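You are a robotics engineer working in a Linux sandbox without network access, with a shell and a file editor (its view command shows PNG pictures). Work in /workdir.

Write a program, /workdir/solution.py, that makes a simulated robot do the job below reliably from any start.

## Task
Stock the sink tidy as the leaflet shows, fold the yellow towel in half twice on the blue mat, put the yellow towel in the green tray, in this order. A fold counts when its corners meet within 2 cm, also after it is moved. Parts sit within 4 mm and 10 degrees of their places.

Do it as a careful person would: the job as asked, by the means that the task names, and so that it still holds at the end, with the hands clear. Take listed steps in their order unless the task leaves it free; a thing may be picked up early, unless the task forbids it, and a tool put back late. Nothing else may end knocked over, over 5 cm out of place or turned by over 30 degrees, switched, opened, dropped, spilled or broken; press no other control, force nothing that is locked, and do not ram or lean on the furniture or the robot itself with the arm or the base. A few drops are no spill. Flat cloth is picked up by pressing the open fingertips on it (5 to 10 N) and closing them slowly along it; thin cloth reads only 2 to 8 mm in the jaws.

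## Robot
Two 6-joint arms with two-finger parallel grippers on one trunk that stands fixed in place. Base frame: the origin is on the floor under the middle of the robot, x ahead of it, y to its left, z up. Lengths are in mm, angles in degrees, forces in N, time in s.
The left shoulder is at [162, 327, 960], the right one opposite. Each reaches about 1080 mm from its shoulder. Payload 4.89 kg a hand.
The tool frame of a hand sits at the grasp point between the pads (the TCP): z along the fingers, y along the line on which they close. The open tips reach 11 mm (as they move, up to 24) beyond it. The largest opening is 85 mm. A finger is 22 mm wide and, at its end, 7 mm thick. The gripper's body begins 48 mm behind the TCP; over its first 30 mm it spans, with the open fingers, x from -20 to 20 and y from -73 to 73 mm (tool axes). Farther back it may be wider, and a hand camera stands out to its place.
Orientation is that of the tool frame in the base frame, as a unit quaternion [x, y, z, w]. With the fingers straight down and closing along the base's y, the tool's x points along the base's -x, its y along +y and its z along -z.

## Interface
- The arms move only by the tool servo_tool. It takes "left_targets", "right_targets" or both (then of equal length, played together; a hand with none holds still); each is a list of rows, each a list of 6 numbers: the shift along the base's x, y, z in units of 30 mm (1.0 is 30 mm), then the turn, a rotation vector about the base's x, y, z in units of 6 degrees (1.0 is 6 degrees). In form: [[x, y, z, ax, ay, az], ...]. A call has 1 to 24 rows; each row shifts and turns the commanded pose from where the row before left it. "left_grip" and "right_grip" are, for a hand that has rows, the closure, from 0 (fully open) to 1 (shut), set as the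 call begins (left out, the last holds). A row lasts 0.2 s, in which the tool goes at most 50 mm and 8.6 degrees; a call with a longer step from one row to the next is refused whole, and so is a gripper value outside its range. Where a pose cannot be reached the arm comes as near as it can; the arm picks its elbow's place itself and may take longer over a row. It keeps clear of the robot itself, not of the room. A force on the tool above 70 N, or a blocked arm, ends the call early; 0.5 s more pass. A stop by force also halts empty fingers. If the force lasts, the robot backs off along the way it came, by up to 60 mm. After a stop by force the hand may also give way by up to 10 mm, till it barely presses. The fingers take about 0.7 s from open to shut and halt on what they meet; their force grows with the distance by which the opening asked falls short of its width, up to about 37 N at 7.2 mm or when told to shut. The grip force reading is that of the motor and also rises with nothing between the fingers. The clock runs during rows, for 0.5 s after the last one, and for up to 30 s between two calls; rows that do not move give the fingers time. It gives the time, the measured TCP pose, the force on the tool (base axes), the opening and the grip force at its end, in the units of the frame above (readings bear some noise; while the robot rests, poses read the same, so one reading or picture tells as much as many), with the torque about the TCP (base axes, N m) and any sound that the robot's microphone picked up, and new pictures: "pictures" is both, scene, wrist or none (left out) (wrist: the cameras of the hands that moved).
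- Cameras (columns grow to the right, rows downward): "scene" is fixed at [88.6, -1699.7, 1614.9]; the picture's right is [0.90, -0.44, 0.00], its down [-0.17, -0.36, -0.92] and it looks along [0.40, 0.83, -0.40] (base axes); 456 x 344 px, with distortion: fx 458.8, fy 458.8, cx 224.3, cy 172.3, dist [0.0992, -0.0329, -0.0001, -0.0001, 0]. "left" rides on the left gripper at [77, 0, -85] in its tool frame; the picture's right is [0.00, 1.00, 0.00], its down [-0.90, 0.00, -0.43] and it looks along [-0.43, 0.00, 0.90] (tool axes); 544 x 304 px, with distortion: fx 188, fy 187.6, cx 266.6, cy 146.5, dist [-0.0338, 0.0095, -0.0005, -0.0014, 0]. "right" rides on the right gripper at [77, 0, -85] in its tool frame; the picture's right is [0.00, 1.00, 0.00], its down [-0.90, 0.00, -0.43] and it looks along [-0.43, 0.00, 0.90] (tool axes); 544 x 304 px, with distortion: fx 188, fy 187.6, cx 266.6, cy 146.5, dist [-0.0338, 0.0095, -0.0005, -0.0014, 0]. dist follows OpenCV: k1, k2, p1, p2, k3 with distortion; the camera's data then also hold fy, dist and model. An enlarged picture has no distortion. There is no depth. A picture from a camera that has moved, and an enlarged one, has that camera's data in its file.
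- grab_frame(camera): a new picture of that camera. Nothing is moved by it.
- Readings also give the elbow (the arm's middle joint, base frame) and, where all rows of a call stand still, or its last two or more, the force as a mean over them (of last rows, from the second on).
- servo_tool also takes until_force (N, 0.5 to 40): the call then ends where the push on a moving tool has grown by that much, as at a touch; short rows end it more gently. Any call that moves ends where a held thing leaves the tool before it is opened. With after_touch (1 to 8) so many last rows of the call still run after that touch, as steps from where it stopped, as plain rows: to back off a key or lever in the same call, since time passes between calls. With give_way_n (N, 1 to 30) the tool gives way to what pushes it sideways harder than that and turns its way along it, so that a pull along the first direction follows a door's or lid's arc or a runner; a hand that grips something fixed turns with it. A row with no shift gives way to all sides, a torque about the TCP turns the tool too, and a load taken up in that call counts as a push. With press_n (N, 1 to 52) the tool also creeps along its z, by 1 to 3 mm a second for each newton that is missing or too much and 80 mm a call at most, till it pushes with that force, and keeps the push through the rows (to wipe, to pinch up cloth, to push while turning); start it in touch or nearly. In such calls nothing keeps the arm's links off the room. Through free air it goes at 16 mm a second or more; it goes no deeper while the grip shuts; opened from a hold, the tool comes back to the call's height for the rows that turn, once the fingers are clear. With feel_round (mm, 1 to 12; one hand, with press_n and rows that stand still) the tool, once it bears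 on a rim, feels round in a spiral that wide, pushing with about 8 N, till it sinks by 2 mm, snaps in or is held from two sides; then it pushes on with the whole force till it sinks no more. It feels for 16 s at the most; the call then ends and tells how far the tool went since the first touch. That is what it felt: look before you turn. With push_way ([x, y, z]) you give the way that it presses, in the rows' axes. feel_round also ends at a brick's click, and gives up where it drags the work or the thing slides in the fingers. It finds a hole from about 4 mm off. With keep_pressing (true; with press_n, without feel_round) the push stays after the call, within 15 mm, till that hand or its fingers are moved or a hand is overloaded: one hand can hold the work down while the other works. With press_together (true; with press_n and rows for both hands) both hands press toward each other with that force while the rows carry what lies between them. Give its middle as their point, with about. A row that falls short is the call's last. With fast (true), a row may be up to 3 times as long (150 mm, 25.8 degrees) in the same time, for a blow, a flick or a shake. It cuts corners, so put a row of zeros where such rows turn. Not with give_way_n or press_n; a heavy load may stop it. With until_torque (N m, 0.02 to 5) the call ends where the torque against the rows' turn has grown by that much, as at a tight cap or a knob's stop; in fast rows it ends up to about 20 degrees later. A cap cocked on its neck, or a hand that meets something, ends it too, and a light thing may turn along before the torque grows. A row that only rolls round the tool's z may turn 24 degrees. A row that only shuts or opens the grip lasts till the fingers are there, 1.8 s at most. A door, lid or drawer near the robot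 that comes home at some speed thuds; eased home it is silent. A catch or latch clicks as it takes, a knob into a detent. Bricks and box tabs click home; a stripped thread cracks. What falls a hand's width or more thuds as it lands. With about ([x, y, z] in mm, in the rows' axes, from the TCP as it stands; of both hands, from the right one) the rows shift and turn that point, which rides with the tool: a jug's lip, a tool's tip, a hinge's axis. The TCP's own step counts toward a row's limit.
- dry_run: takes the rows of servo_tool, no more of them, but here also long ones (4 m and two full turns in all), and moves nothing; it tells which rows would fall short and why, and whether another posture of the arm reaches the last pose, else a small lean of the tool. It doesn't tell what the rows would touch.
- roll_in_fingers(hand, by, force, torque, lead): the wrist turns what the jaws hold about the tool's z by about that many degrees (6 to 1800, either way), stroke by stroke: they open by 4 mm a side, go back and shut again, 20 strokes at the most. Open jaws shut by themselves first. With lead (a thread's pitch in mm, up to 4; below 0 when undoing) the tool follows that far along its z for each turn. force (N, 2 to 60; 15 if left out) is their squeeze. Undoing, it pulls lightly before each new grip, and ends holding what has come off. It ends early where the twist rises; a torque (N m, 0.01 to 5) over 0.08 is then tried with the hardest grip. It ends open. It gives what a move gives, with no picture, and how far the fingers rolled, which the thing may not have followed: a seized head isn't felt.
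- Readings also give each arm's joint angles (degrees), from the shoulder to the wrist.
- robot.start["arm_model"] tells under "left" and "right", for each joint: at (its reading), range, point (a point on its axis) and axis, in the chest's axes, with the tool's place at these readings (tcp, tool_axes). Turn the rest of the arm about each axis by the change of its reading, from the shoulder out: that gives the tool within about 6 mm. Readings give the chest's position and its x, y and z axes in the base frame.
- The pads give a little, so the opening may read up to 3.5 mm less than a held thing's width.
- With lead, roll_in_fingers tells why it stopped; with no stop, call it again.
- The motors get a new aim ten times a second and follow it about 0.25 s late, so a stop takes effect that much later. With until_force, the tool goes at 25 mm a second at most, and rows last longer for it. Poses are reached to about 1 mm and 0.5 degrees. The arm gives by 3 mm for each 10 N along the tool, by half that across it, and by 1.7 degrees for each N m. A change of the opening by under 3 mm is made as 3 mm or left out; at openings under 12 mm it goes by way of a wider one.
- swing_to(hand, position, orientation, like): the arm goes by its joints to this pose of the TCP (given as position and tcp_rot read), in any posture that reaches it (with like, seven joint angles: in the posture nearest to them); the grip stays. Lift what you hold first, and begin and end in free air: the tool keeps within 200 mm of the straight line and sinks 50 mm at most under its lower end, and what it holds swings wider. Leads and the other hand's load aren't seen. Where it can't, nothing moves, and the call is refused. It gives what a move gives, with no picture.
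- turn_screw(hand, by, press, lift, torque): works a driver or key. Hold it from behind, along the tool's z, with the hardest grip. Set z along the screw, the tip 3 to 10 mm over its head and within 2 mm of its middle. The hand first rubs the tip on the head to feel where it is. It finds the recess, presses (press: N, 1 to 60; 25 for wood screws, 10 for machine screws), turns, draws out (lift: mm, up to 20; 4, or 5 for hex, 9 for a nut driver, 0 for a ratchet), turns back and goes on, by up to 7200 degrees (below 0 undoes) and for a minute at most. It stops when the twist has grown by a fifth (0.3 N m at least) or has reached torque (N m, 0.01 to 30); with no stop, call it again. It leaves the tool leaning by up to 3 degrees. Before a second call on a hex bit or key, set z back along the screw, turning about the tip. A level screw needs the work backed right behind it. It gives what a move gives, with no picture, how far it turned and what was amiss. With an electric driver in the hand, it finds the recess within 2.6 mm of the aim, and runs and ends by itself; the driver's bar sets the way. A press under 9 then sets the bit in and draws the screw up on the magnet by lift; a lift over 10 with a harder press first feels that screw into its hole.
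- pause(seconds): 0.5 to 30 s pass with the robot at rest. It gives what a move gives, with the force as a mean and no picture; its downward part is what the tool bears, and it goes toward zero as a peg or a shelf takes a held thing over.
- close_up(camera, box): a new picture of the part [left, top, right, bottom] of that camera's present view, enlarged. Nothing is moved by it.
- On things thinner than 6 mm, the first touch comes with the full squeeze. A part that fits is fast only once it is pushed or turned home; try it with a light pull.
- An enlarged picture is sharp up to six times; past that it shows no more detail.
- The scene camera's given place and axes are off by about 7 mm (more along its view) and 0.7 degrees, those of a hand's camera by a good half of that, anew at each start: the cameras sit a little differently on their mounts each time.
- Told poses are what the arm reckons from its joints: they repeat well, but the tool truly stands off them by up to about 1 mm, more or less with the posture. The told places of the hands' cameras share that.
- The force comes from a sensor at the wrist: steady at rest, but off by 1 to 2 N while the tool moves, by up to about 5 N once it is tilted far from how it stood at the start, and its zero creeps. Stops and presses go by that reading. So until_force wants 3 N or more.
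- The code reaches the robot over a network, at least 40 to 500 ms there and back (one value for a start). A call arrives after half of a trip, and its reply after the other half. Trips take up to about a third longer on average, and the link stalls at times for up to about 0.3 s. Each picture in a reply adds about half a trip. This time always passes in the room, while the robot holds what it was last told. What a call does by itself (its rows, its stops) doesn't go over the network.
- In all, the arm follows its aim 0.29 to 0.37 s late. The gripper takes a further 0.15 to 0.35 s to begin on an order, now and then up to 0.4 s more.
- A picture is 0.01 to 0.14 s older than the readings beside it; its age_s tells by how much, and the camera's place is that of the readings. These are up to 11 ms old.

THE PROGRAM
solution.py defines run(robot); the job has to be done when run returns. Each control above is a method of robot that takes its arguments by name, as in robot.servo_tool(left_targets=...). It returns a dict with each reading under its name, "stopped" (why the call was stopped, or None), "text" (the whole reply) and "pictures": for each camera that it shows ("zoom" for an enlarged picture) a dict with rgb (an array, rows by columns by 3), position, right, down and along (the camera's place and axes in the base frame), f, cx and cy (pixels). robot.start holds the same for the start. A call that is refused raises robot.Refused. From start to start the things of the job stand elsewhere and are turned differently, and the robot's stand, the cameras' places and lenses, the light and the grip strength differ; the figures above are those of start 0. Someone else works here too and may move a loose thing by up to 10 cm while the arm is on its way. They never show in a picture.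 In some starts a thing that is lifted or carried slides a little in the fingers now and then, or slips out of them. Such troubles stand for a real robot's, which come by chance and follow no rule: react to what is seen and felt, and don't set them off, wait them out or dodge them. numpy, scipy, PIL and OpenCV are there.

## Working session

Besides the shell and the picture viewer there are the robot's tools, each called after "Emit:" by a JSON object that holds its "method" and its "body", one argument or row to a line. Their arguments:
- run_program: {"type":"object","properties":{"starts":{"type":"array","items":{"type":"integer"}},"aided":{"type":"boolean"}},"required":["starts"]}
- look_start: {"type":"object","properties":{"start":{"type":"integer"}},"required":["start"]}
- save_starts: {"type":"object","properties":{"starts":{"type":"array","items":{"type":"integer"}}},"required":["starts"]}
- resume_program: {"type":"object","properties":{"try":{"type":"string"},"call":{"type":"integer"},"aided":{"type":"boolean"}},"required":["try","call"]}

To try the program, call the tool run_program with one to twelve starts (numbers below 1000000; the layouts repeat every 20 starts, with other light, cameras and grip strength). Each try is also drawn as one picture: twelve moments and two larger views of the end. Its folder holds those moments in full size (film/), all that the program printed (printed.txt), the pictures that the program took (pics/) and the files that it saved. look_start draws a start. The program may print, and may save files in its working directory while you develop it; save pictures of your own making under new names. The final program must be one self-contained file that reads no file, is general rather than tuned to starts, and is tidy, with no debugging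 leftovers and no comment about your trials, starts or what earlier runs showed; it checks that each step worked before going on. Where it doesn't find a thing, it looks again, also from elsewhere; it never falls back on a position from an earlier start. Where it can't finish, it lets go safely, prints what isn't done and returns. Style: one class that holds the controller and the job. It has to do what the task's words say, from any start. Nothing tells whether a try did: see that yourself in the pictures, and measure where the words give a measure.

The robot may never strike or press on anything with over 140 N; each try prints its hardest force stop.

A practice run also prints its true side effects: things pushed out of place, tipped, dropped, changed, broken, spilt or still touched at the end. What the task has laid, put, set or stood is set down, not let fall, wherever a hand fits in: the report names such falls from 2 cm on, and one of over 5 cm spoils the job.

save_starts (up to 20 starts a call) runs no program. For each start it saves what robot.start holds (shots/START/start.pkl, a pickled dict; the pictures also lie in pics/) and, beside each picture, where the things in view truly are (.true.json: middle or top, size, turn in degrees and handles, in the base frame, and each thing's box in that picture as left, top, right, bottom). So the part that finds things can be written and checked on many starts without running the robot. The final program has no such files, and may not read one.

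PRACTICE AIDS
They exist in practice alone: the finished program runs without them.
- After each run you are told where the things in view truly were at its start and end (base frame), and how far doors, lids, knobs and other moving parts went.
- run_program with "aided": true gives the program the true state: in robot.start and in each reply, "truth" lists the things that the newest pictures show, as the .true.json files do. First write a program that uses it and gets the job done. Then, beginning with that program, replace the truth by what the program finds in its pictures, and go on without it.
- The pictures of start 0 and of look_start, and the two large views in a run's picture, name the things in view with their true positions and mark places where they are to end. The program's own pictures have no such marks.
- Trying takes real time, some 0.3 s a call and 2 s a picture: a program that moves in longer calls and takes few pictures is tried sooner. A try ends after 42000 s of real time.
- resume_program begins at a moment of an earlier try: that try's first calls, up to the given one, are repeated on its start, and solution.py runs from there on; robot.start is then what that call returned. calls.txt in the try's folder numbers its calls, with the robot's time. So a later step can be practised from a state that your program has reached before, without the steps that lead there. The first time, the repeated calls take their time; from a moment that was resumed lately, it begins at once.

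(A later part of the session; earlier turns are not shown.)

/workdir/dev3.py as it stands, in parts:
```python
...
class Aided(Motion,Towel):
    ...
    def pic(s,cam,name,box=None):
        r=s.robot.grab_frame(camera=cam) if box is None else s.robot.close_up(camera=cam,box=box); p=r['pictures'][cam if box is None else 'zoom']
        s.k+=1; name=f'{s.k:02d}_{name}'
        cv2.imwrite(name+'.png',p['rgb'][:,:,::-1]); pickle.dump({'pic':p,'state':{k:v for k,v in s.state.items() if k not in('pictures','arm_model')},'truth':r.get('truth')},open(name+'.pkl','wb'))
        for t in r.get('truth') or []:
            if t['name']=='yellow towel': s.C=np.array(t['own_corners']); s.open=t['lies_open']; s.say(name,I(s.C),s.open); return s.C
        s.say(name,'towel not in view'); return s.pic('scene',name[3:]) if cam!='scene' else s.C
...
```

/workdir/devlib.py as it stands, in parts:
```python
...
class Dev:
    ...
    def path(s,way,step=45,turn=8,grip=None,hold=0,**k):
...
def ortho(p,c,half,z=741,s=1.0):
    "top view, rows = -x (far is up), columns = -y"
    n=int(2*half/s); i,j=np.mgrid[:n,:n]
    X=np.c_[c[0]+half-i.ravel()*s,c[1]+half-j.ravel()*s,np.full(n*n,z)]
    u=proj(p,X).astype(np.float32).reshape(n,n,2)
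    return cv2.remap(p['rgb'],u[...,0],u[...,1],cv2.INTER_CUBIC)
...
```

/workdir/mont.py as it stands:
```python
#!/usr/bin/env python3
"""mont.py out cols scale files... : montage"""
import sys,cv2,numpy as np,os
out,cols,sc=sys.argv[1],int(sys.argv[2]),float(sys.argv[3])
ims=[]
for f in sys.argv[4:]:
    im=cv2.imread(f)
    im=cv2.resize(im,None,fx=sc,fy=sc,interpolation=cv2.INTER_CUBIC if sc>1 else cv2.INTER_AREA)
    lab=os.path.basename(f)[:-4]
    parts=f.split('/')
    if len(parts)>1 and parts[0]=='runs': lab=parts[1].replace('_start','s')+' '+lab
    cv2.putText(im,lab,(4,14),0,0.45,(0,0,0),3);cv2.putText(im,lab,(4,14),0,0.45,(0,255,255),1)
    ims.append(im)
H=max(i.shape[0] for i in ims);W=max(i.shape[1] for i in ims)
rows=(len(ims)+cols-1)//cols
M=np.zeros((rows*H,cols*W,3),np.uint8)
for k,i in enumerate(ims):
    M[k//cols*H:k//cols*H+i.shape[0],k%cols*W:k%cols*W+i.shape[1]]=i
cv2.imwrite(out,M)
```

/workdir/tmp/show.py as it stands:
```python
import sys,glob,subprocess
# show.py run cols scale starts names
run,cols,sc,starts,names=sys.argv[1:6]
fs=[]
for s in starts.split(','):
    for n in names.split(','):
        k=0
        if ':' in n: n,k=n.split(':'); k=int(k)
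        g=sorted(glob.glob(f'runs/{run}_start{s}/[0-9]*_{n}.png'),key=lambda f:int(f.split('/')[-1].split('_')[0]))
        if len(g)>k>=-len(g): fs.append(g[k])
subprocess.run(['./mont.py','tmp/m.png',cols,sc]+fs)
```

Emit:
{"method": "run_program", "body": {
  "starts": [0,1,2,4,5,7,11,14,15,16,3,6],
  "aided": true
}}

```text
start 0: the program ran to its end; ended at 64 s after 33 calls; force stops 0; side effects: kit towel is still touched; picture: runs/022_start0/film.png
truly, at the start (base frame, mm): white sink tidy middle [868.0, 110.0, 762.0], turned -85.0 degrees; small dish soap bottle middle [986.0, 213.0, 808.0], turned -85.0 degrees; wooden palm brush middle [908.0, 206.0, 775.0], turned 95.0 degrees; black sink stopper middle [835.0, 200.0, 760.0], turned 95.0 degrees; blue scouring block middle [773.0, 194.0, 765.0], turned -85.0 degrees; pink soap bar middle [718.0, 189.0, 764.0], turned -85.0 degrees; yellow towel middle [837.0, -178.0, 760.0], its own corners [[784.0, -105.0, 743.0], [948.0, -95.0, 742.0], [913.0, -183.0, 767.0], [741.0, -262.0, 741.0]], 25% lying open; blue mat top [860.0, -165.0, 740.0], turned -90.0 degrees; linen tray top [834.0, -457.0, 744.0], turned -68.0 degrees
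truly, at the end (base frame, mm): white sink tidy middle [868.0, 110.0, 762.0], turned -85.0 degrees; small dish soap bottle middle [986.0, 213.0, 808.0], turned -85.0 degrees; wooden palm brush middle [908.0, 206.0, 775.0], turned 95.0 degrees; black sink stopper middle [835.0, 200.0, 760.0], turned 95.0 degrees; blue scouring block middle [773.0, 194.0, 765.0], turned -85.0 degrees; pink soap bar middle [718.0, 189.0, 764.0], turned -85.0 degrees; yellow towel middle [817.0, -109.0, 800.0], its own corners [[958.0, -207.0, 743.0], [894.0, -154.0, 968.0], [753.0, -197.0, 741.0], [717.0, -96.0, 757.0]], 27% lying open; blue mat top [860.0, -165.0, 740.0], turned -90.0 degrees; linen tray top [834.0, -457.0, 744.0], turned -68.0 degrees; small brown tray middle [862.0, 160.0, 746.0], turned -85.0 degrees; sink tidy leaflet middle [1151.0, 69.0, 873.0], turned -89.0 degrees; green tray middle [834.0, -457.0, 754.0], turned -68.0 degrees; pizza box leaflet middle [1219.0, -370.0, 873.0], turned -90.0 degrees
var 0
pitch [8, -2]
A on [(0.5, 36.9, 0.7, 4.7, 0.07)] 9.7
A up [(2.3, 2.9, 6.7, 0.8, 0.09)] 14.5
0 gap 2.9 [(58, 17, -247), (-54, 93, -371), (152, 54, -451)] [-8, 0, 2]
1 gap 2.9 [(-17, 51, -240), (12, 82, -372), (174, 49, -449)] [-6, 1, 2]
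2 gap 2.9 [(-1, 28, -243), (114, 70, -373), (-155, 48, -467)] [-6, 1, 2]
3 gap 2.9 [(81, 21, -242), (172, 74, -373), (-86, 54, -454)] [-5, 0, 2]
4 gap 2.9 [(-171, 39, -243), (-139, 88, -371), (2, 54, -456)] [-4, 1, 1]
5 gap 2.9 [(-165, 30, -241), (-98, 75, -374), (51, 45, -453)] [-3, 0, 2]

start 1: the program ran to its end; ended at 76 s after 33 calls; force stops 0; side effects: kit towel is still touched; picture: runs/022_start1/film.png
truly, at the start (base frame, mm): white sink tidy middle [856.0, 110.0, 762.0], turned -91.0 degrees; small dish soap bottle middle [984.0, 200.0, 808.0], turned -91.0 degrees; wooden palm brush middle [906.0, 201.0, 775.0], turned 89.0 degrees; black sink stopper middle [832.0, 202.0, 760.0], turned 89.0 degrees; blue scouring block middle [770.0, 204.0, 765.0], turned -91.0 degrees; pink soap bar middle [715.0, 205.0, 764.0], turned -91.0 degrees; yellow towel middle [837.0, -177.0, 760.0], its own corners [[784.0, -105.0, 743.0], [948.0, -94.0, 742.0], [913.0, -183.0, 767.0], [742.0, -261.0, 741.0]], 25% lying open; blue mat top [860.0, -165.0, 740.0], turned -90.0 degrees; linen tray top [806.0, -458.0, 744.0], turned -75.0 degrees; small brown tray middle [856.0, 160.0, 746.0], turned -91.0 degrees; green tray middle [806.0, -458.0, 754.0], turned -75.0 degrees
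truly, at the end (base frame, mm): white sink tidy middle [856.0, 110.0, 762.0], turned -91.0 degrees; small dish soap bottle middle [984.0, 200.0, 808.0], turned -91.0 degrees; wooden palm brush middle [906.0, 201.0, 775.0], turned 89.0 degrees; black sink stopper middle [832.0, 202.0, 760.0], turned 89.0 degrees; blue scouring block middle [770.0, 204.0, 765.0], turned -91.0 degrees; pink soap bar middle [715.0, 205.0, 764.0], turned -91.0 degrees; yellow towel middle [794.0, -97.0, 790.0], its own corners [[897.0, -201.0, 741.0], [905.0, -142.0, 979.0], [701.0, -216.0, 743.0], [673.0, -93.0, 750.0]], 32% lying open; blue mat top [860.0, -165.0, 740.0], turned -90.0 degrees; linen tray top [806.0, -458.0, 744.0], turned -75.0 degrees; small brown tray middle [856.0, 160.0, 746.0], turned -91.0 degrees; sink tidy leaflet middle [1144.0, 77.0, 873.0], turned -91.0 degrees; green tray middle [806.0, -458.0, 754.0], turned -75.0 degrees; pizza box leaflet middle [1219.0, -370.0, 873.0], turned -90.0 degrees
var 1
pitch [12, -21]
A on [(3.8, 42.3, 0.6, 4.0, 0.06)] 11.8
A up [(5.2, 2.4, 8.7, 1.3, -0.12)] 18.0
0 gap 2.1 [(-20, 31, -251), (-168, 51, -400), (115, 63, -479)] [9, 0, -7]
1 gap 2.1 [(-51, 30, -250), (-114, 98, -391), (160, 97, -472)] [9, 0, -7]
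2 gap 2.1 [(-70, 7, -254), (73, 83, -396), (-143, 79, -485)] [10, -1, -7]
3 gap 2.1 [(51, 38, -249), (123, 77, -396), (-96, 70, -488)] [9, 0, -7]
4 gap 2.1 [(106, 43, -248), (-174, 74, -397), (-32, 50, -488)] [10, 1, -8]
5 gap 2.1 [(-158, 38, -256), (-92, 77, -395), (75, 51, -487)] [10, 0, -8]

start 2: the program ran to its end; ended at 73 s after 34 calls; force stops 0; side effects: kit towel is still touched; picture: runs/022_start2/film.png
truly, at the start (base frame, mm): white sink tidy middle [844.0, 131.0, 762.0], turned -101.0 degrees; small dish soap bottle middle [986.0, 198.0, 808.0], turned -101.0 degrees; wooden palm brush middle [910.0, 212.0, 775.0], turned 79.0 degrees; black sink stopper middle [837.0, 226.0, 760.0], turned 79.0 degrees; blue scouring block middle [776.0, 238.0, 765.0], turned -101.0 degrees; pink soap bar middle [722.0, 248.0, 764.0], turned -101.0 degrees; yellow towel middle [837.0, -177.0, 760.0], its own corners [[784.0, -105.0, 743.0], [948.0, -94.0, 742.0], [913.0, -183.0, 767.0], [742.0, -261.0, 741.0]], 25% lying open; linen tray top [798.0, -419.0, 744.0], turned -96.0 degrees; green tray middle [798.0, -419.0, 754.0], turned -96.0 degrees
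truly, at the end (base frame, mm): white sink tidy middle [844.0, 131.0, 762.0], turned -101.0 degrees; small dish soap bottle middle [986.0, 198.0, 808.0], turned -101.0 degrees; wooden palm brush middle [910.0, 212.0, 775.0], turned 79.0 degrees; black sink stopper middle [837.0, 226.0, 760.0], turned 79.0 degrees; blue scouring block middle [776.0, 238.0, 765.0], turned -101.0 degrees; pink soap bar middle [722.0, 248.0, 764.0], turned -101.0 degrees; yellow towel middle [793.0, -95.0, 788.0], its own corners [[942.0, -202.0, 741.0], [905.0, -121.0, 981.0], [733.0, -184.0, 741.0], [668.0, -94.0, 741.0]], 31% lying open; blue mat top [860.0, -165.0, 740.0], turned -90.0 degrees; linen tray top [798.0, -419.0, 744.0], turned -96.0 degrees; small brown tray middle [853.0, 180.0, 746.0], turned -101.0 degrees; green tray middle [798.0, -419.0, 754.0], turned -96.0 degrees; sink tidy leaflet middle [1210.0, 90.0, 873.0], turned -89.0 degrees; pizza box leaflet middle [1219.0, -370.0, 873.0], turned -90.0 degrees
truly, parts that move: brown pizza box left side turns from 90 (shut) to 0 (open) degrees: 0 at the start, 0 to 0 on the way, 0 at the end; brown pizza box left back ear turns from 90 (shut) to 0 (open) degrees: 0 at the start, 0 to 0 on the way, 0 at the end; brown pizza box back wall turns from 90 (shut) to 0 (open) degrees: -0 at the start, -0 to -0 on the way, -0 at the end; brown pizza box left lid wing turns from 90 (shut) to 0 (open) degrees: 0 at the start, 0 to 0 on the way, 0 at the end
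var 1
pitch [12, -21]
A on [(3.2, 43.2, 0.7, 4.9, 0.16)] 12.5
A up [(5.3, 2.9, 5.4, 2.4, 0.08)] 17.9
0 gap 1.9 [(-25, 56, -262), (22, 83, -390), (173, 48, -482)] [9, 0, -8]
1 gap 1.9 [(-103, 25, -260), (21, 76, -394), (-175, 47, -486)] [8, 0, -9]
2 gap 1.9 [(6, 50, -255), (70, 74, -396), (-119, 56, -482)] [9, 0, -10]
3 gap 1.9 [(53, 37, -257), (131, 92, -393), (-76, 50, -486)] [10, 0, -10]
4 gap 1.9 [(138, 34, -260), (-140, 82, -393), (21, 26, -484)] [10, -1, -10]
5 gap 1.9 [(-132, 38, -265), (-59, 73, -394), (125, 38, -484)] [10, 0, -9]

start 4: the program ran to its end; ended at 69 s after 33 calls; force stops 0; side effects: kit towel is still touched; picture: runs/022_start4/film.png
truly, at the start (base frame, mm): white sink tidy middle [815.0, 54.0, 762.0], turned -89.0 degrees; small dish soap bottle middle [940.0, 148.0, 808.0], turned -89.0 degrees; wooden palm brush middle [862.0, 147.0, 775.0], turned 91.0 degrees; black sink stopper middle [788.0, 146.0, 760.0], turned 91.0 degrees; blue scouring block middle [726.0, 145.0, 765.0], turned -89.0 degrees; pink soap bar middle [671.0, 144.0, 764.0], turned -89.0 degrees; yellow towel middle [837.0, -228.0, 760.0], its own corners [[784.0, -155.0, 743.0], [948.0, -145.0, 742.0], [913.0, -233.0, 767.0], [741.0, -312.0, 741.0]], 25% lying open; linen tray top [854.0, -522.0, 744.0], turned -90.0 degrees; small brown tray middle [813.0, 104.0, 746.0], turned -89.0 degrees; green tray middle [854.0, -522.0, 754.0], turned -90.0 degrees
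truly, at the end (base frame, mm): white sink tidy middle [815.0, 54.0, 762.0], turned -89.0 degrees; small dish soap bottle middle [940.0, 148.0, 808.0], turned -89.0 degrees; wooden palm brush middle [862.0, 147.0, 775.0], turned 91.0 degrees; black sink stopper middle [788.0, 146.0, 760.0], turned 91.0 degrees; blue scouring block middle [726.0, 145.0, 765.0], turned -89.0 degrees; pink soap bar middle [671.0, 144.0, 764.0], turned -89.0 degrees; yellow towel middle [861.0, -168.0, 810.0], its own corners [[893.0, -263.0, 763.0], [903.0, -199.0, 998.0], [807.0, -263.0, 741.0], [719.0, -145.0, 748.0]], 25% lying open; blue mat top [860.0, -215.0, 740.0], turned -90.0 degrees; linen tray top [854.0, -522.0, 744.0], turned -90.0 degrees; small brown tray middle [813.0, 104.0, 746.0], turned -89.0 degrees; sink tidy leaflet middle [1184.0, 43.0, 873.0], turned -91.0 degrees; green tray middle [854.0, -522.0, 754.0], turned -90.0 degrees; pizza box leaflet middle [1219.0, -420.0, 873.0], turned -90.0 degrees
truly, parts that move: brown pizza box left back ear turns from 90 (shut) to 0 (open) degrees: 0 at the start, 0 to 0 on the way, 0 at the end; brown pizza box back wall turns from 90 (shut) to 0 (open) degrees: -0 at the start, -0 to -0 on the way, -0 at the end; brown pizza box left lid wing turns from 90 (shut) to 0 (open) degrees: 0 at the start, 0 to 0 on the way, 0 at the end; brown pizza box lid turns from 90 (shut) to 0 (open) degrees: 0 at the start, 0 to 0 on the way, 0 at the end
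var 2
pitch [4, -1]
A on [(1.3, 37.2, 0.0, 6.4, 0.15)] 9.4
A up [(2.8, 2.8, 4.2, 1.0, -0.04)] 14.4
0 gap 2.8 [(-25, 2, -248), (-38, 106, -367), (131, 56, -454)] [-10, 1, 1]
1 gap 2.8 [(-161, 8, -246), (-1, 71, -376), (168, 67, -454)] [-9, 0, 2]
2 gap 2.8 [(-131, 15, -242), (55, 69, -376), (-142, 53, -453)] [-7, 0, 2]
3 gap 2.8 [(-104, 24, -240), (120, 69, -377), (-89, 57, -450)] [-6, 0, 1]
4 gap 2.8 [(4, 15, -236), (-149, 80, -373), (-14, 54, -452)] [-5, 0, 1]
5 gap 2.8 [(-165, 16, -236), (-89, 83, -372), (70, 50, -449)] [-3, 1, 1]

start 5: the program ran to its end; ended at 63 s after 33 calls; force stops 0; side effects: kit towel is still touched; picture: runs/022_start5/film.png
truly, at the start (base frame, mm): white sink tidy middle [838.0, 20.0, 762.0], turned -87.0 degrees; small dish soap bottle middle [960.0, 118.0, 808.0], turned -87.0 degrees; wooden palm brush middle [882.0, 114.0, 775.0], turned 93.0 degrees; black sink stopper middle [808.0, 110.0, 760.0], turned 93.0 degrees; blue scouring block middle [747.0, 107.0, 765.0], turned -87.0 degrees; pink soap bar middle [692.0, 104.0, 764.0], turned -87.0 degrees; yellow towel middle [837.0, -277.0, 760.0], its own corners [[784.0, -205.0, 743.0], [948.0, -194.0, 742.0], [913.0, -283.0, 767.0], [742.0, -361.0, 741.0]], 25% lying open; linen tray top [819.0, -536.0, 744.0], turned -114.0 degrees; small brown tray middle [835.0, 70.0, 746.0], turned -87.0 degrees; green tray middle [819.0, -536.0, 754.0], turned -114.0 degrees
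truly, at the end (base frame, mm): white sink tidy middle [838.0, 20.0, 762.0], turned -87.0 degrees; small dish soap bottle middle [960.0, 118.0, 808.0], turned -87.0 degrees; wooden palm brush middle [882.0, 114.0, 775.0], turned 93.0 degrees; black sink stopper middle [808.0, 110.0, 760.0], turned 93.0 degrees; blue scouring block middle [747.0, 107.0, 765.0], turned -87.0 degrees; pink soap bar middle [692.0, 104.0, 764.0], turned -87.0 degrees; yellow towel middle [816.0, -208.0, 806.0], its own corners [[969.0, -280.0, 741.0], [897.0, -230.0, 1006.0], [798.0, -225.0, 741.0], [667.0, -189.0, 756.0]], 30% lying open; blue mat top [860.0, -265.0, 740.0], turned -90.0 degrees; linen tray top [819.0, -536.0, 744.0], turned -114.0 degrees; small brown tray middle [835.0, 70.0, 746.0], turned -87.0 degrees; sink tidy leaflet middle [1189.0, 5.0, 873.0], turned -93.0 degrees; green tray middle [819.0, -536.0, 754.0], turned -114.0 degrees; pizza box leaflet middle [1219.0, -470.0, 873.0], turned -90.0 degrees
truly, parts that move: brown pizza box left lid wing turns from 90 (shut) to 0 (open) degrees: 0 at the start, 0 to 0 on the way, 0 at the end; brown pizza box lid turns from 90 (shut) to 0 (open) degrees: 0 at the start, 0 to 0 on the way, 0 at the end; brown pizza box right lid wing turns from 90 (shut) to 0 (open) degrees: 0 at the start, 0 to 0 on the way, 0 at the end
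var 2
pitch [0, 0]
A on [(0.2, 36.0, 0.1, 4.7, -0.09)] 9.4
A up [(1.9, 3.1, 5.8, -0.4, -0.05)] 14.6
0 gap 2.4 [(-74, 16, -273), (11, 91, -367), (-173, 45, -467)] [-7, 0, -8]
1 gap 2.7 [(-35, 22, -268), (42, 73, -370), (-127, 36, -460)] [-7, 1, -8]
2 gap 2.7 [(85, 19, -271), (96, 52, -373), (-88, 46, -457)] [-7, 0, -7]
3 gap 2.7 [(72, 27, -266), (120, 87, -371), (-35, 60, -456)] [-7, 0, -7]
4 gap 2.4 [(134, 37, -264), (-154, 73, -372), (30, 55, -457)] [-7, 0, -8]
5 gap 2.4 [(-116, 41, -269), (-85, 56, -373), (113, 41, -456)] [-8, 0, -7]

start 7: the program ran to its end; ended at 63 s after 33 calls; force stops 0; side effects: kit towel is still touched; picture: runs/022_start7/film.png
truly, at the start (base frame, mm): white sink tidy middle [795.0, 109.0, 762.0], turned -93.0 degrees; small dish soap bottle middle [927.0, 195.0, 808.0], turned -93.0 degrees; wooden palm brush middle [849.0, 199.0, 775.0], turned 87.0 degrees; black sink stopper middle [775.0, 203.0, 760.0], turned 87.0 degrees; blue scouring block middle [713.0, 206.0, 765.0], turned -93.0 degrees; pink soap bar middle [658.0, 209.0, 764.0], turned -93.0 degrees; yellow towel middle [837.0, -177.0, 760.0], its own corners [[784.0, -105.0, 743.0], [948.0, -94.0, 742.0], [913.0, -183.0, 767.0], [742.0, -261.0, 741.0]], 25% lying open; linen tray top [922.0, -434.0, 744.0], turned -69.0 degrees; small brown tray middle [797.0, 159.0, 746.0], turned -93.0 degrees
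truly, at the end (base frame, mm): white sink tidy middle [795.0, 109.0, 762.0], turned -93.0 degrees; small dish soap bottle middle [927.0, 195.0, 808.0], turned -93.0 degrees; wooden palm brush middle [849.0, 199.0, 775.0], turned 87.0 degrees; black sink stopper middle [775.0, 203.0, 760.0], turned 87.0 degrees; blue scouring block middle [713.0, 206.0, 765.0], turned -93.0 degrees; pink soap bar middle [658.0, 209.0, 764.0], turned -93.0 degrees; yellow towel middle [871.0, -145.0, 807.0], its own corners [[945.0, -211.0, 775.0], [917.0, -150.0, 1001.0], [745.0, -141.0, 742.0], [698.0, -98.0, 741.0]], 33% lying open; blue mat top [860.0, -165.0, 740.0], turned -90.0 degrees; linen tray top [922.0, -434.0, 744.0], turned -69.0 degrees; small brown tray middle [797.0, 159.0, 746.0], turned -93.0 degrees; sink tidy leaflet middle [1164.0, 90.0, 873.0], turned -80.0 degrees; green tray middle [922.0, -434.0, 754.0], turned -69.0 degrees; pizza box leaflet middle [1219.0, -370.0, 873.0], turned -90.0 degrees
var 3
pitch [12, -21]
A on [(4.5, 42.5, 0.1, 4.2, 0.16)] 9.8
A up [(7.0, 1.9, 39.8, 1.0, 0.09)] 15.1
0 gap 1.9 [(-35, 23, -221), (-146, 62, -380), (77, 49, -457)] [9, 1, -1]
1 gap 1.9 [(11, 44, -230), (-102, 49, -381), (155, 51, -459)] [10, 1, 1]
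2 gap 1.9 [(147, 21, -235), (-46, 73, -379), (-140, 72, -458)] [11, 1, 1]
3 gap 1.9 [(145, 32, -225), (32, 69, -380), (-72, 75, -458)] [13, 1, 0]
4 gap 1.9 [(-158, 29, -226), (85, 61, -381), (-6, 58, -461)] [13, 3, 0]
5 gap 1.9 [(-83, 52, -229), (109, 40, -380), (55, 34, -470)] [13, 4, 0]

start 11: the program ran to its end; ended at 60 s after 33 calls; force stops 0; side effects: kit towel is still touched; picture: runs/022_start11/film.png
truly, at the start (base frame, mm): white sink tidy middle [829.0, 105.0, 762.0], turned -84.0 degrees; small dish soap bottle middle [946.0, 209.0, 808.0], turned -84.0 degrees; wooden palm brush middle [869.0, 201.0, 775.0], turned 96.0 degrees; black sink stopper middle [795.0, 194.0, 760.0], turned 96.0 degrees; blue scouring block middle [733.0, 188.0, 765.0], turned -84.0 degrees; pink soap bar middle [678.0, 182.0, 764.0], turned -84.0 degrees; yellow towel middle [837.0, -178.0, 760.0], its own corners [[784.0, -105.0, 743.0], [948.0, -95.0, 742.0], [913.0, -183.0, 767.0], [741.0, -262.0, 741.0]], 25% lying open; linen tray top [792.0, -416.0, 744.0], turned -105.0 degrees; green tray middle [792.0, -416.0, 754.0], turned -105.0 degrees; small brown tray middle [823.0, 154.0, 746.0], turned -84.0 degrees
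truly, at the end (base frame, mm): white sink tidy middle [829.0, 105.0, 762.0], turned -84.0 degrees; small dish soap bottle middle [946.0, 209.0, 808.0], turned -84.0 degrees; wooden palm brush middle [869.0, 201.0, 775.0], turned 96.0 degrees; black sink stopper middle [795.0, 194.0, 760.0], turned 96.0 degrees; blue scouring block middle [733.0, 188.0, 765.0], turned -84.0 degrees; pink soap bar middle [678.0, 182.0, 764.0], turned -84.0 degrees; yellow towel middle [827.0, -106.0, 797.0], its own corners [[874.0, -183.0, 741.0], [893.0, -139.0, 968.0], [724.0, -194.0, 741.0], [724.0, -103.0, 754.0]], 28% lying open; blue mat top [860.0, -165.0, 740.0], turned -90.0 degrees; linen tray top [792.0, -416.0, 744.0], turned -105.0 degrees; small brown tray middle [823.0, 154.0, 746.0], turned -84.0 degrees; green tray middle [792.0, -416.0, 754.0], turned -105.0 degrees; sink tidy leaflet middle [1156.0, 101.0, 873.0], turned -90.0 degrees; pizza box leaflet middle [1219.0, -370.0, 873.0], turned -90.0 degrees
truly, parts that move: brown pizza box left lid wing turns from 90 (shut) to 0 (open) degrees: 0 at the start, 0 to 0 on the way, 0 at the end; brown pizza box lid turns from 90 (shut) to 0 (open) degrees: 0 at the start, 0 to 0 on the way, 0 at the end
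var 0
pitch [8, -2]
A on [(1.4, 36.0, 0.4, 6.3, -0.05)] 8.6
A up [(3.1, 2.9, 7.8, 0.9, -0.08)] 13.2
0 gap 2.9 [(46, 21, -247), (-36, 92, -372), (-167, 44, -452)] [-8, 0, 2]
1 gap 2.4 [(15, 67, -238), (37, 97, -371), (-139, 42, -451)] [-7, 0, 2]
2 gap 2.9 [(16, 32, -243), (123, 70, -373), (-112, 42, -455)] [-6, 0, 2]
3 gap 2.9 [(80, 24, -243), (-179, 73, -373), (-62, 54, -453)] [-5, 0, 2]
4 gap 2.9 [(-163, 72, -239), (-138, 94, -370), (19, 58, -452)] [-5, 0, 2]
5 gap 2.4 [(-129, 49, -243), (-82, 73, -375), (70, 55, -452)] [-4, 1, 2]

start 14: the program ran to its end; ended at 62 s after 33 calls; force stops 0; side effects: kit towel is still touched; picture: runs/022_start14/film.png
truly, at the start (base frame, mm): white sink tidy middle [871.0, 230.0, 762.0], turned -77.0 degrees; small dish soap bottle middle [974.0, 349.0, 808.0], turned -77.0 degrees; wooden palm brush middle [898.0, 331.0, 775.0], turned 103.0 degrees; black sink stopper middle [826.0, 314.0, 760.0], turned 103.0 degrees; blue scouring block middle [765.0, 299.0, 765.0], turned -77.0 degrees; pink soap bar middle [712.0, 287.0, 764.0], turned -77.0 degrees; yellow towel middle [837.0, -78.0, 760.0], its own corners [[784.0, -5.0, 743.0], [948.0, 5.0, 742.0], [913.0, -83.0, 767.0], [741.0, -162.0, 741.0]], 25% lying open; linen tray top [859.0, -405.0, 744.0], turned -85.0 degrees; small brown tray middle [859.0, 278.0, 746.0], turned -77.0 degrees; green tray middle [859.0, -405.0, 754.0], turned -85.0 degrees
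truly, at the end (base frame, mm): white sink tidy middle [871.0, 230.0, 762.0], turned -77.0 degrees; small dish soap bottle middle [974.0, 349.0, 808.0], turned -77.0 degrees; wooden palm brush middle [898.0, 331.0, 775.0], turned 103.0 degrees; black sink stopper middle [826.0, 314.0, 760.0], turned 103.0 degrees; blue scouring block middle [765.0, 299.0, 765.0], turned -77.0 degrees; pink soap bar middle [712.0, 287.0, 764.0], turned -77.0 degrees; yellow towel middle [892.0, -43.0, 809.0], its own corners [[913.0, -57.0, 758.0], [908.0, -56.0, 997.0], [794.0, -87.0, 752.0], [767.0, -53.0, 756.0]], 23% lying open; blue mat top [860.0, -65.0, 740.0], turned -90.0 degrees; linen tray top [859.0, -405.0, 744.0], turned -85.0 degrees; small brown tray middle [859.0, 278.0, 746.0], turned -77.0 degrees; pizza box leaflet middle [1219.0, -270.0, 873.0], turned -90.0 degrees; sink tidy leaflet middle [1201.0, 183.0, 873.0], turned -89.0 degrees; green tray middle [859.0, -405.0, 754.0], turned -85.0 degrees
truly, parts that move: brown pizza box lid turns from 90 (shut) to 0 (open) degrees: 0 at the start, 0 to 0 on the way, 0 at the end
var 2
pitch [19, -5]
A on [(3.9, 36.5, 0.4, 6.5, -0.17)] 9.2
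A up [(5.2, 2.3, 12.2, 0.9, -0.31)] 13.9
0 gap 2.3 [(50, 20, -245), (-5, 113, -366), (-169, 46, -449)] [-3, 1, 4]
1 gap 2.3 [(104, 25, -246), (90, 111, -366), (-99, 47, -449)] [-2, 0, 3]
2 gap 2.3 [(120, 13, -247), (116, 97, -369), (-107, 62, -451)] [-1, 1, 4]
3 gap 2.3 [(101, 21, -244), (180, 80, -373), (-71, 70, -451)] [0, 1, 4]
4 gap 2.3 [(-46, 28, -243), (179, 55, -374), (-62, 80, -447)] [1, 1, 4]
5 gap 2.3 [(22, 20, -243), (-116, 64, -373), (5, 86, -445)] [1, 1, 4]

start 15: the program ran to its end; ended at 22 s after 13 calls; force stops 0; side effects: none; picture: runs/022_start15/film.png
truly, at the start (base frame, mm): white sink tidy middle [804.0, 208.0, 762.0], turned -97.0 degrees; small dish soap bottle middle [941.0, 284.0, 808.0], turned -97.0 degrees; wooden palm brush middle [864.0, 294.0, 775.0], turned 83.0 degrees; black sink stopper middle [790.0, 303.0, 760.0], turned 83.0 degrees; blue scouring block middle [729.0, 310.0, 765.0], turned -97.0 degrees; pink soap bar middle [674.0, 317.0, 764.0], turned -97.0 degrees; yellow towel middle [837.0, -77.0, 760.0], its own corners [[784.0, -5.0, 743.0], [948.0, 5.0, 742.0], [917.0, -87.0, 762.0], [742.0, -161.0, 741.0]], 25% lying open; linen tray top [882.0, -304.0, 744.0], turned -114.0 degrees; small brown tray middle [809.0, 258.0, 746.0], turned -97.0 degrees
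truly, at the end (base frame, mm): white sink tidy middle [804.0, 208.0, 762.0], turned -97.0 degrees; small dish soap bottle middle [941.0, 284.0, 808.0], turned -97.0 degrees; wooden palm brush middle [864.0, 294.0, 775.0], turned 83.0 degrees; black sink stopper middle [790.0, 303.0, 760.0], turned 83.0 degrees; blue scouring block middle [729.0, 310.0, 765.0], turned -97.0 degrees; pink soap bar middle [674.0, 317.0, 764.0], turned -97.0 degrees; yellow towel middle [837.0, -77.0, 760.0], its own corners [[784.0, -5.0, 743.0], [948.0, 5.0, 742.0], [917.0, -87.0, 762.0], [742.0, -161.0, 741.0]], 25% lying open; blue mat top [860.0, -65.0, 740.0], turned -90.0 degrees; linen tray top [882.0, -304.0, 744.0], turned -114.0 degrees; small brown tray middle [809.0, 258.0, 746.0], turned -97.0 degrees
var 3
pitch [4, -7]
A on [(74.6, 42.0, 0.2, 0.1, -0.02)] 11.7
A up [(75.4, 0.0, 20.7, -1.3, -0.0)] 16.2
lost

start 16: the program ran to its end; ended at 61 s after 33 calls; force stops 0; side effects: kit towel is still touched; picture: runs/022_start16/film.png
truly, at the start (base frame, mm): white sink tidy middle [842.0, 25.0, 762.0], turned -79.0 degrees; small dish soap bottle middle [950.0, 138.0, 808.0], turned -79.0 degrees; wooden palm brush middle [873.0, 124.0, 775.0], turned 101.0 degrees; black sink stopper middle [801.0, 110.0, 760.0], turned 101.0 degrees; blue scouring block middle [740.0, 99.0, 765.0], turned -79.0 degrees; pink soap bar middle [686.0, 89.0, 764.0], turned -79.0 degrees; yellow towel middle [837.0, -277.0, 760.0], its own corners [[784.0, -205.0, 743.0], [948.0, -194.0, 742.0], [913.0, -283.0, 767.0], [742.0, -361.0, 741.0]], 25% lying open; linen tray top [815.0, -530.0, 744.0], turned -87.0 degrees; green tray middle [815.0, -530.0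, 754.0], turned -87.0 degrees; small brown tray middle [832.0, 74.0, 746.0], turned -79.0 degrees
truly, at the end (base frame, mm): white sink tidy middle [842.0, 25.0, 762.0], turned -79.0 degrees; small dish soap bottle middle [950.0, 138.0, 808.0], turned -79.0 degrees; wooden palm brush middle [873.0, 124.0, 775.0], turned 101.0 degrees; black sink stopper middle [801.0, 110.0, 760.0], turned 101.0 degrees; blue scouring block middle [740.0, 99.0, 765.0], turned -79.0 degrees; pink soap bar middle [686.0, 89.0, 764.0], turned -79.0 degrees; yellow towel middle [828.0, -268.0, 811.0], its own corners [[1029.0, -272.0, 769.0], [910.0, -258.0, 1000.0], [790.0, -216.0, 741.0], [713.0, -284.0, 741.0]], 23% lying open; blue mat top [860.0, -265.0, 740.0], turned -90.0 degrees; linen tray top [815.0, -530.0, 744.0], turned -87.0 degrees; small brown tray middle [832.0, 74.0, 746.0], turned -79.0 degrees; sink tidy leaflet middle [1141.0, -25.0, 873.0], turned -93.0 degrees; green tray middle [815.0, -530.0, 754.0], turned -87.0 degrees; pizza box leaflet middle [1219.0, -470.0, 873.0], turned -90.0 degrees
truly, parts that move: brown pizza box left side turns from 90 (shut) to 0 (open) degrees: 0 at the start, 0 to 0 on the way, 0 at the end; brown pizza box left back ear turns from 90 (shut) to 0 (open) degrees: 0 at the start, 0 to 0 on the way, 0 at the end; brown pizza box back wall turns from 90 (shut) to 0 (open) degrees: -0 at the start, -0 to -0 on the way, -0 at the end; brown pizza box left front ear turns from 90 (shut) to 0 (open) degrees: 0 at the start, 0 to 0 on the way, 0 at the end
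var 3
pitch [0, 0]
A on [(-1.1, 42.9, 0.7, 6.7, 0.17)] 8.8
A up [(1.3, 3.0, 5.3, 0.2, -0.01)] 13.6
0 gap 2.7 [(-11, 57, -237), (-178, 102, -356), (-47, 40, -467)] [0, 1, -1]
1 gap 2.7 [(32, 35, -239), (-142, 59, -360), (-13, 24, -460)] [1, 1, -1]
2 gap 2.7 [(113, 43, -241), (-81, 57, -364), (93, 10, -455)] [2, 1, -1]
3 gap 2.7 [(158, 64, -235), (-24, 62, -364), (141, 17, -457)] [2, 1, -1]
4 gap 2.7 [(-153, 48, -236), (28, 71, -364), (-163, 38, -457)] [3, 1, 0]
5 gap 2.7 [(-101, 32, -239), (100, 66, -366), (-103, 41, -456)] [3, 1, 1]

start 3: the program ran to its end; ended at 78 s after 34 calls; force stops 0; side effects: kit towel is still touched; picture: runs/022_start3/film.png
truly, at the start (base frame, mm): white sink tidy middle [442.0, -69.0, 762.0], turned 0.0 degrees; small dish soap bottle middle [350.0, 58.0, 808.0], turned 0.0 degrees; wooden palm brush middle [350.0, -20.0, 775.0], turned 180.0 degrees; black sink stopper middle [350.0, -94.0, 760.0], turned 180.0 degrees; blue scouring block middle [350.0, -156.0, 765.0], turned 0.0 degrees; pink soap bar middle [350.0, -211.0, 764.0], turned 0.0 degrees; yellow towel middle [728.0, -13.0, 760.0], its own corners [[655.0, -66.0, 743.0], [645.0, 98.0, 742.0], [733.0, 63.0, 767.0], [812.0, -109.0, 741.0]], 25% lying open; blue mat top [715.0, 10.0, 740.0], turned 0.0 degrees; linen tray top [1021.0, 18.0, 744.0], turned 26.0 degrees; sink tidy leaflet middle [452.0, 335.0, 873.0], turned 8.0 degrees; small brown tray middle [392.0, -70.0, 746.0], turned 0.0 degrees
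truly, at the end (base frame, mm): white sink tidy middle [442.0, -69.0, 762.0], turned 0.0 degrees; small dish soap bottle middle [350.0, 58.0, 808.0], turned 0.0 degrees; wooden palm brush middle [350.0, -20.0, 775.0], turned 180.0 degrees; black sink stopper middle [350.0, -94.0, 760.0], turned 180.0 degrees; blue scouring block middle [350.0, -156.0, 765.0], turned 0.0 degrees; pink soap bar middle [350.0, -211.0, 764.0], turned 0.0 degrees; yellow towel middle [829.0, -50.0, 798.0], its own corners [[959.0, -168.0, 743.0], [884.0, -91.0, 968.0], [732.0, -136.0, 741.0], [721.0, -34.0, 743.0]], 28% lying open; blue mat top [715.0, 10.0, 740.0], turned 0.0 degrees; linen tray top [1021.0, 18.0, 744.0], turned 26.0 degrees; green tray middle [1021.0, 18.0, 754.0], turned 26.0 degrees; sink tidy leaflet middle [452.0, 335.0, 873.0], turned 8.0 degrees; pizza box leaflet middle [920.0, 368.0, 873.0], turned 0.0 degrees; small brown tray middle [392.0, -70.0, 746.0], turned 0.0 degrees
var 0
pitch [1, 4]
A on [(0.7, 36.4, 1.1, 7.4, 0.19)] 10.8
A up [(3.3, 2.4, 11.6, 0.3, 0.07)] 17.2
0 gap 2.4 [(4, 44, -244), (-46, 84, -373), (179, 52, -451)] [-12, 0, 1]
1 gap 2.4 [(43, 52, -240), (-11, 72, -372), (-142, 68, -447)] [-11, 0, 1]
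2 gap 2.4 [(-129, 4, -239), (58, 80, -373), (-94, 48, -445)] [-10, 1, 0]
3 gap 2.4 [(-124, 22, -239), (110, 91, -371), (-90, 57, -444)] [-8, 1, 1]
4 gap 2.4 [(-61, 16, -241), (155, 94, -372), (-26, 45, -446)] [-8, 1, 1]
5 gap 2.8 [(37, 17, -240), (-146, 85, -374), (53, 47, -446)] [-6, 1, 1]

start 6: the program ran to its end; ended at 64 s after 33 calls; force stops 0; side effects: kit towel is still touched; picture: runs/022_start6/film.png
truly, at the start (base frame, mm): white sink tidy middle [424.0, 12.0, 762.0], turned 9.0 degrees; small dish soap bottle middle [313.0, 123.0, 808.0], turned 9.0 degrees; wooden palm brush middle [325.0, 46.0, 775.0], turned -171.0 degrees; black sink stopper middle [337.0, -27.0, 760.0], turned -171.0 degrees; blue scouring block middle [347.0, -88.0, 765.0], turned 9.0 degrees; pink soap bar middle [355.0, -142.0, 764.0], turned 9.0 degrees; yellow towel middle [728.0, -13.0, 760.0], its own corners [[655.0, -66.0, 743.0], [645.0, 98.0, 742.0], [733.0, 63.0, 767.0], [812.0, -109.0, 741.0]], 25% lying open; blue mat top [715.0, 10.0, 740.0], turned 0.0 degrees; linen tray top [966.0, -46.0, 744.0], turned -3.0 degrees; sink tidy leaflet middle [457.0, 329.0, 873.0], turned -5.0 degrees; pizza box leaflet middle [920.0, 368.0, 873.0], turned 0.0 degrees
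truly, at the end (base frame, mm): white sink tidy middle [424.0, 12.0, 762.0], turned 9.0 degrees; small dish soap bottle middle [313.0, 123.0, 808.0], turned 9.0 degrees; wooden palm brush middle [325.0, 46.0, 775.0], turned -171.0 degrees; black sink stopper middle [337.0, -27.0, 760.0], turned -171.0 degrees; blue scouring block middle [347.0, -88.0, 765.0], turned 9.0 degrees; pink soap bar middle [355.0, -142.0, 764.0], turned 9.0 degrees; yellow towel middle [767.0, -107.0, 793.0], its own corners [[838.0, -2.0, 746.0], [896.0, -93.0, 978.0], [718.0, -37.0, 741.0], [639.0, -155.0, 742.0]], 31% lying open; blue mat top [715.0, 10.0, 740.0], turned 0.0 degrees; linen tray top [966.0, -46.0, 744.0], turned -3.0 degrees; green tray middle [966.0, -46.0, 754.0], turned -3.0 degrees; sink tidy leaflet middle [457.0, 329.0, 873.0], turned -5.0 degrees; pizza box leaflet middle [920.0, 368.0, 873.0], turned 0.0 degrees; small brown tray middle [375.0, 3.0, 746.0], turned 9.0 degrees
var 1
pitch [3, 2]
A on [(-0.4, 41.9, 0.1, 4.1, 0.06)] 9.3
A up [(2.3, 1.6, 12.3, 0.6, 0.05)] 14.2
0 gap 1.6 [(121, 118, -248), (128, 57, -393), (-43, 76, -482)] [5, 0, -6]
1 gap 1.6 [(73, 87, -257), (-175, 42, -395), (3, 57, -488)] [5, 0, -7]
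2 gap 1.6 [(107, 55, -260), (-121, 48, -392), (116, 21, -484)] [5, 0, -6]
3 gap 1.6 [(159, 69, -258), (-34, 65, -392), (-121, 12, -486)] [6, 0, -7]
4 gap 1.6 [(-150, 47, -256), (13, 64, -391), (-130, 31, -484)] [7, 0, -7]
5 gap 1.6 [(4, 138, -244), (43, 74, -390), (-122, 76, -483)] [7, -1, -8]
```

```bash
cd /workdir; python3 tmp/show.py 022 6 0.55 0,11,3,4,5,14 trail0,trail1,trail2,trail3,trail4,trail5; cp tmp/m.png tmp/m1.png;  python3 tmp/show.py 022 6 0.55 1,2,6,7,16 trail0,trail1,trail2,trail3,trail4,trail5
```

```text
(no output)
```

View /workdir/tmp/m1.png

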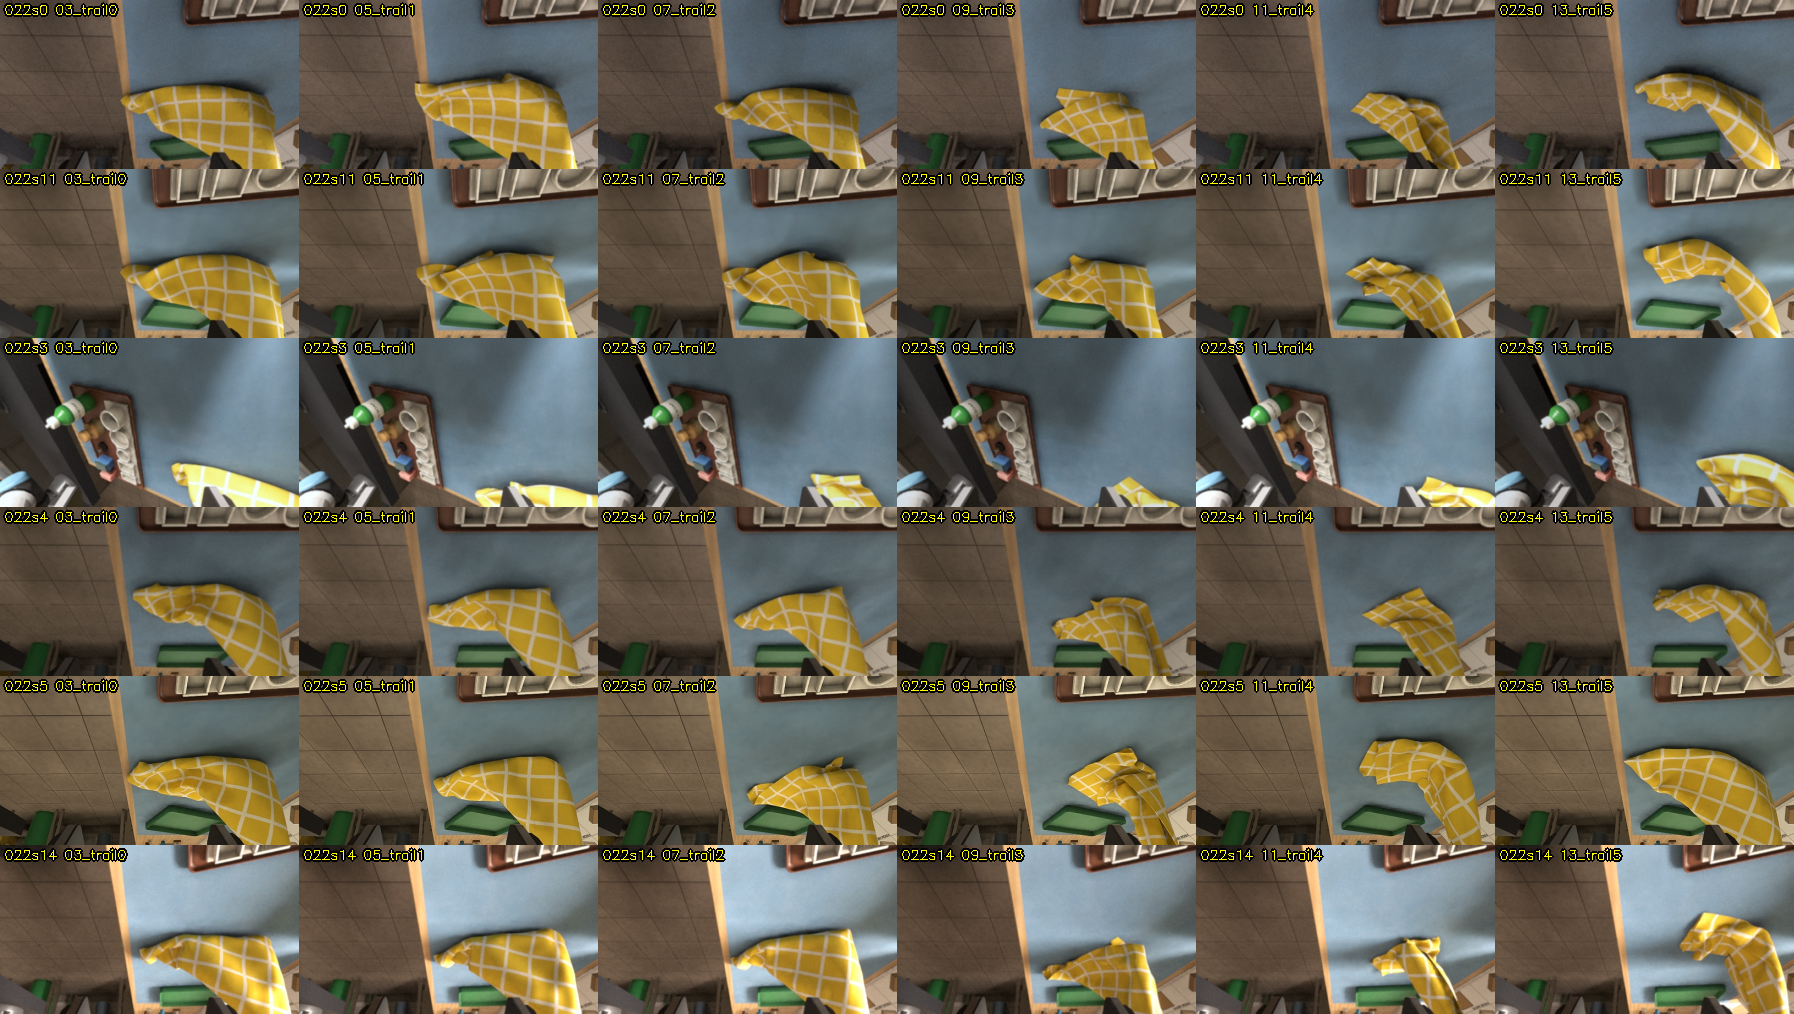

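View /workdir/tmp/m.png

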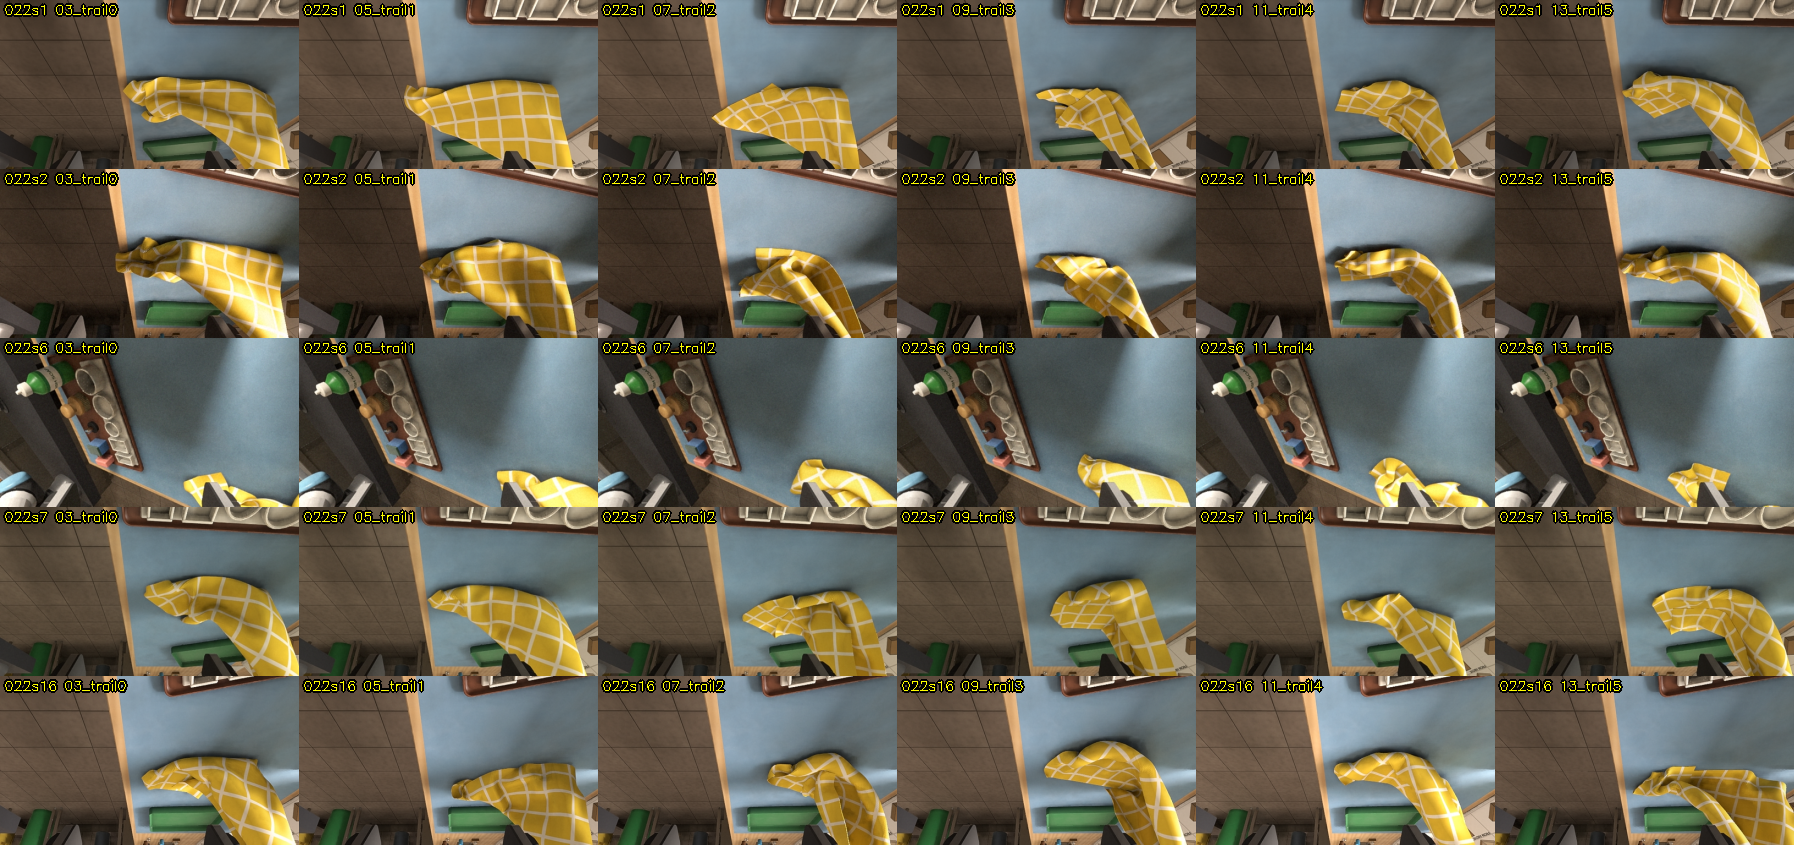

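```bash
cd /workdir; cat > tmp/om.py <<'E'
import sys,glob,pickle,cv2,numpy as np
sys.path.insert(0,'/workdir')
from devlib import *
# om.py run starts names cols cx(or auto) half scale
run,starts,names,cols,half,sc=sys.argv[1:7]; half=int(half); sc=float(sc); tiles=[]
for s in starts.split(','):
    for n in names.split(','):
        k=0
        if ':' in n: n,k=n.split(':'); k=int(k)
        g=sorted(glob.glob(f'runs/{run}_start{s}/[0-9]*_{n}.pkl'),key=lambda f:int(f.split('/')[-1].split('_')[0]))
        N=int(2*half/sc)
        if not len(g)>k>=-len(g): tiles.append(np.zeros((N,N,3),np.uint8)); continue
        D=pickle.load(open(g[k],'rb')); T=[t for t in D['truth'] or [] if t['name']=='yellow towel']
        if not T: tiles.append(np.zeros((N,N,3),np.uint8)); continue
        C=np.array(T[0]['own_corners']); low=C[C[:,2]<790] if (C[:,2]<790).any() else C; c=(low[:,:2].min(0)+low[:,:2].max(0))/2+([float(sys.argv[7]),float(sys.argv[8])] if len(sys.argv)>7 else 0)
        o=np.ascontiguousarray(ortho(D['pic'],c,half,742,sc)[:,:,::-1])
        for i,p in enumerate(C):
            if p[2]<790:
                u=(int((c[1]+half-p[1])/sc),int((c[0]+half-p[0])/sc)); cv2.circle(o,u,2,(0,0,255),-1); cv2.putText(o,f'{i}'+(f'+{int(p[2]-741)}' if p[2]>744 else ''),(u[0]+4,u[1]+14),0,0.45,(255,0,255),1)
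        cv2.putText(o,f'{s} {n}',(2,12),0,0.45,(0,0,0),2); cv2.putText(o,f'{s} {n}',(2,12),0,0.45,(255,255,255),1); tiles.append(o)
cols=int(cols)
while len(tiles)%cols: tiles.append(tiles[0]*0)
cv2.imwrite('tmp/m.png',np.vstack([np.hstack(tiles[i:i+cols]) for i in range(0,len(tiles),cols)]))
E
python3 tmp/om.py 022 0,11,4,5,14,1,2,7,16 trail0,trail1,trail2,trail3,trail4,trail5 9 200 2
```

```text
(no output)
```

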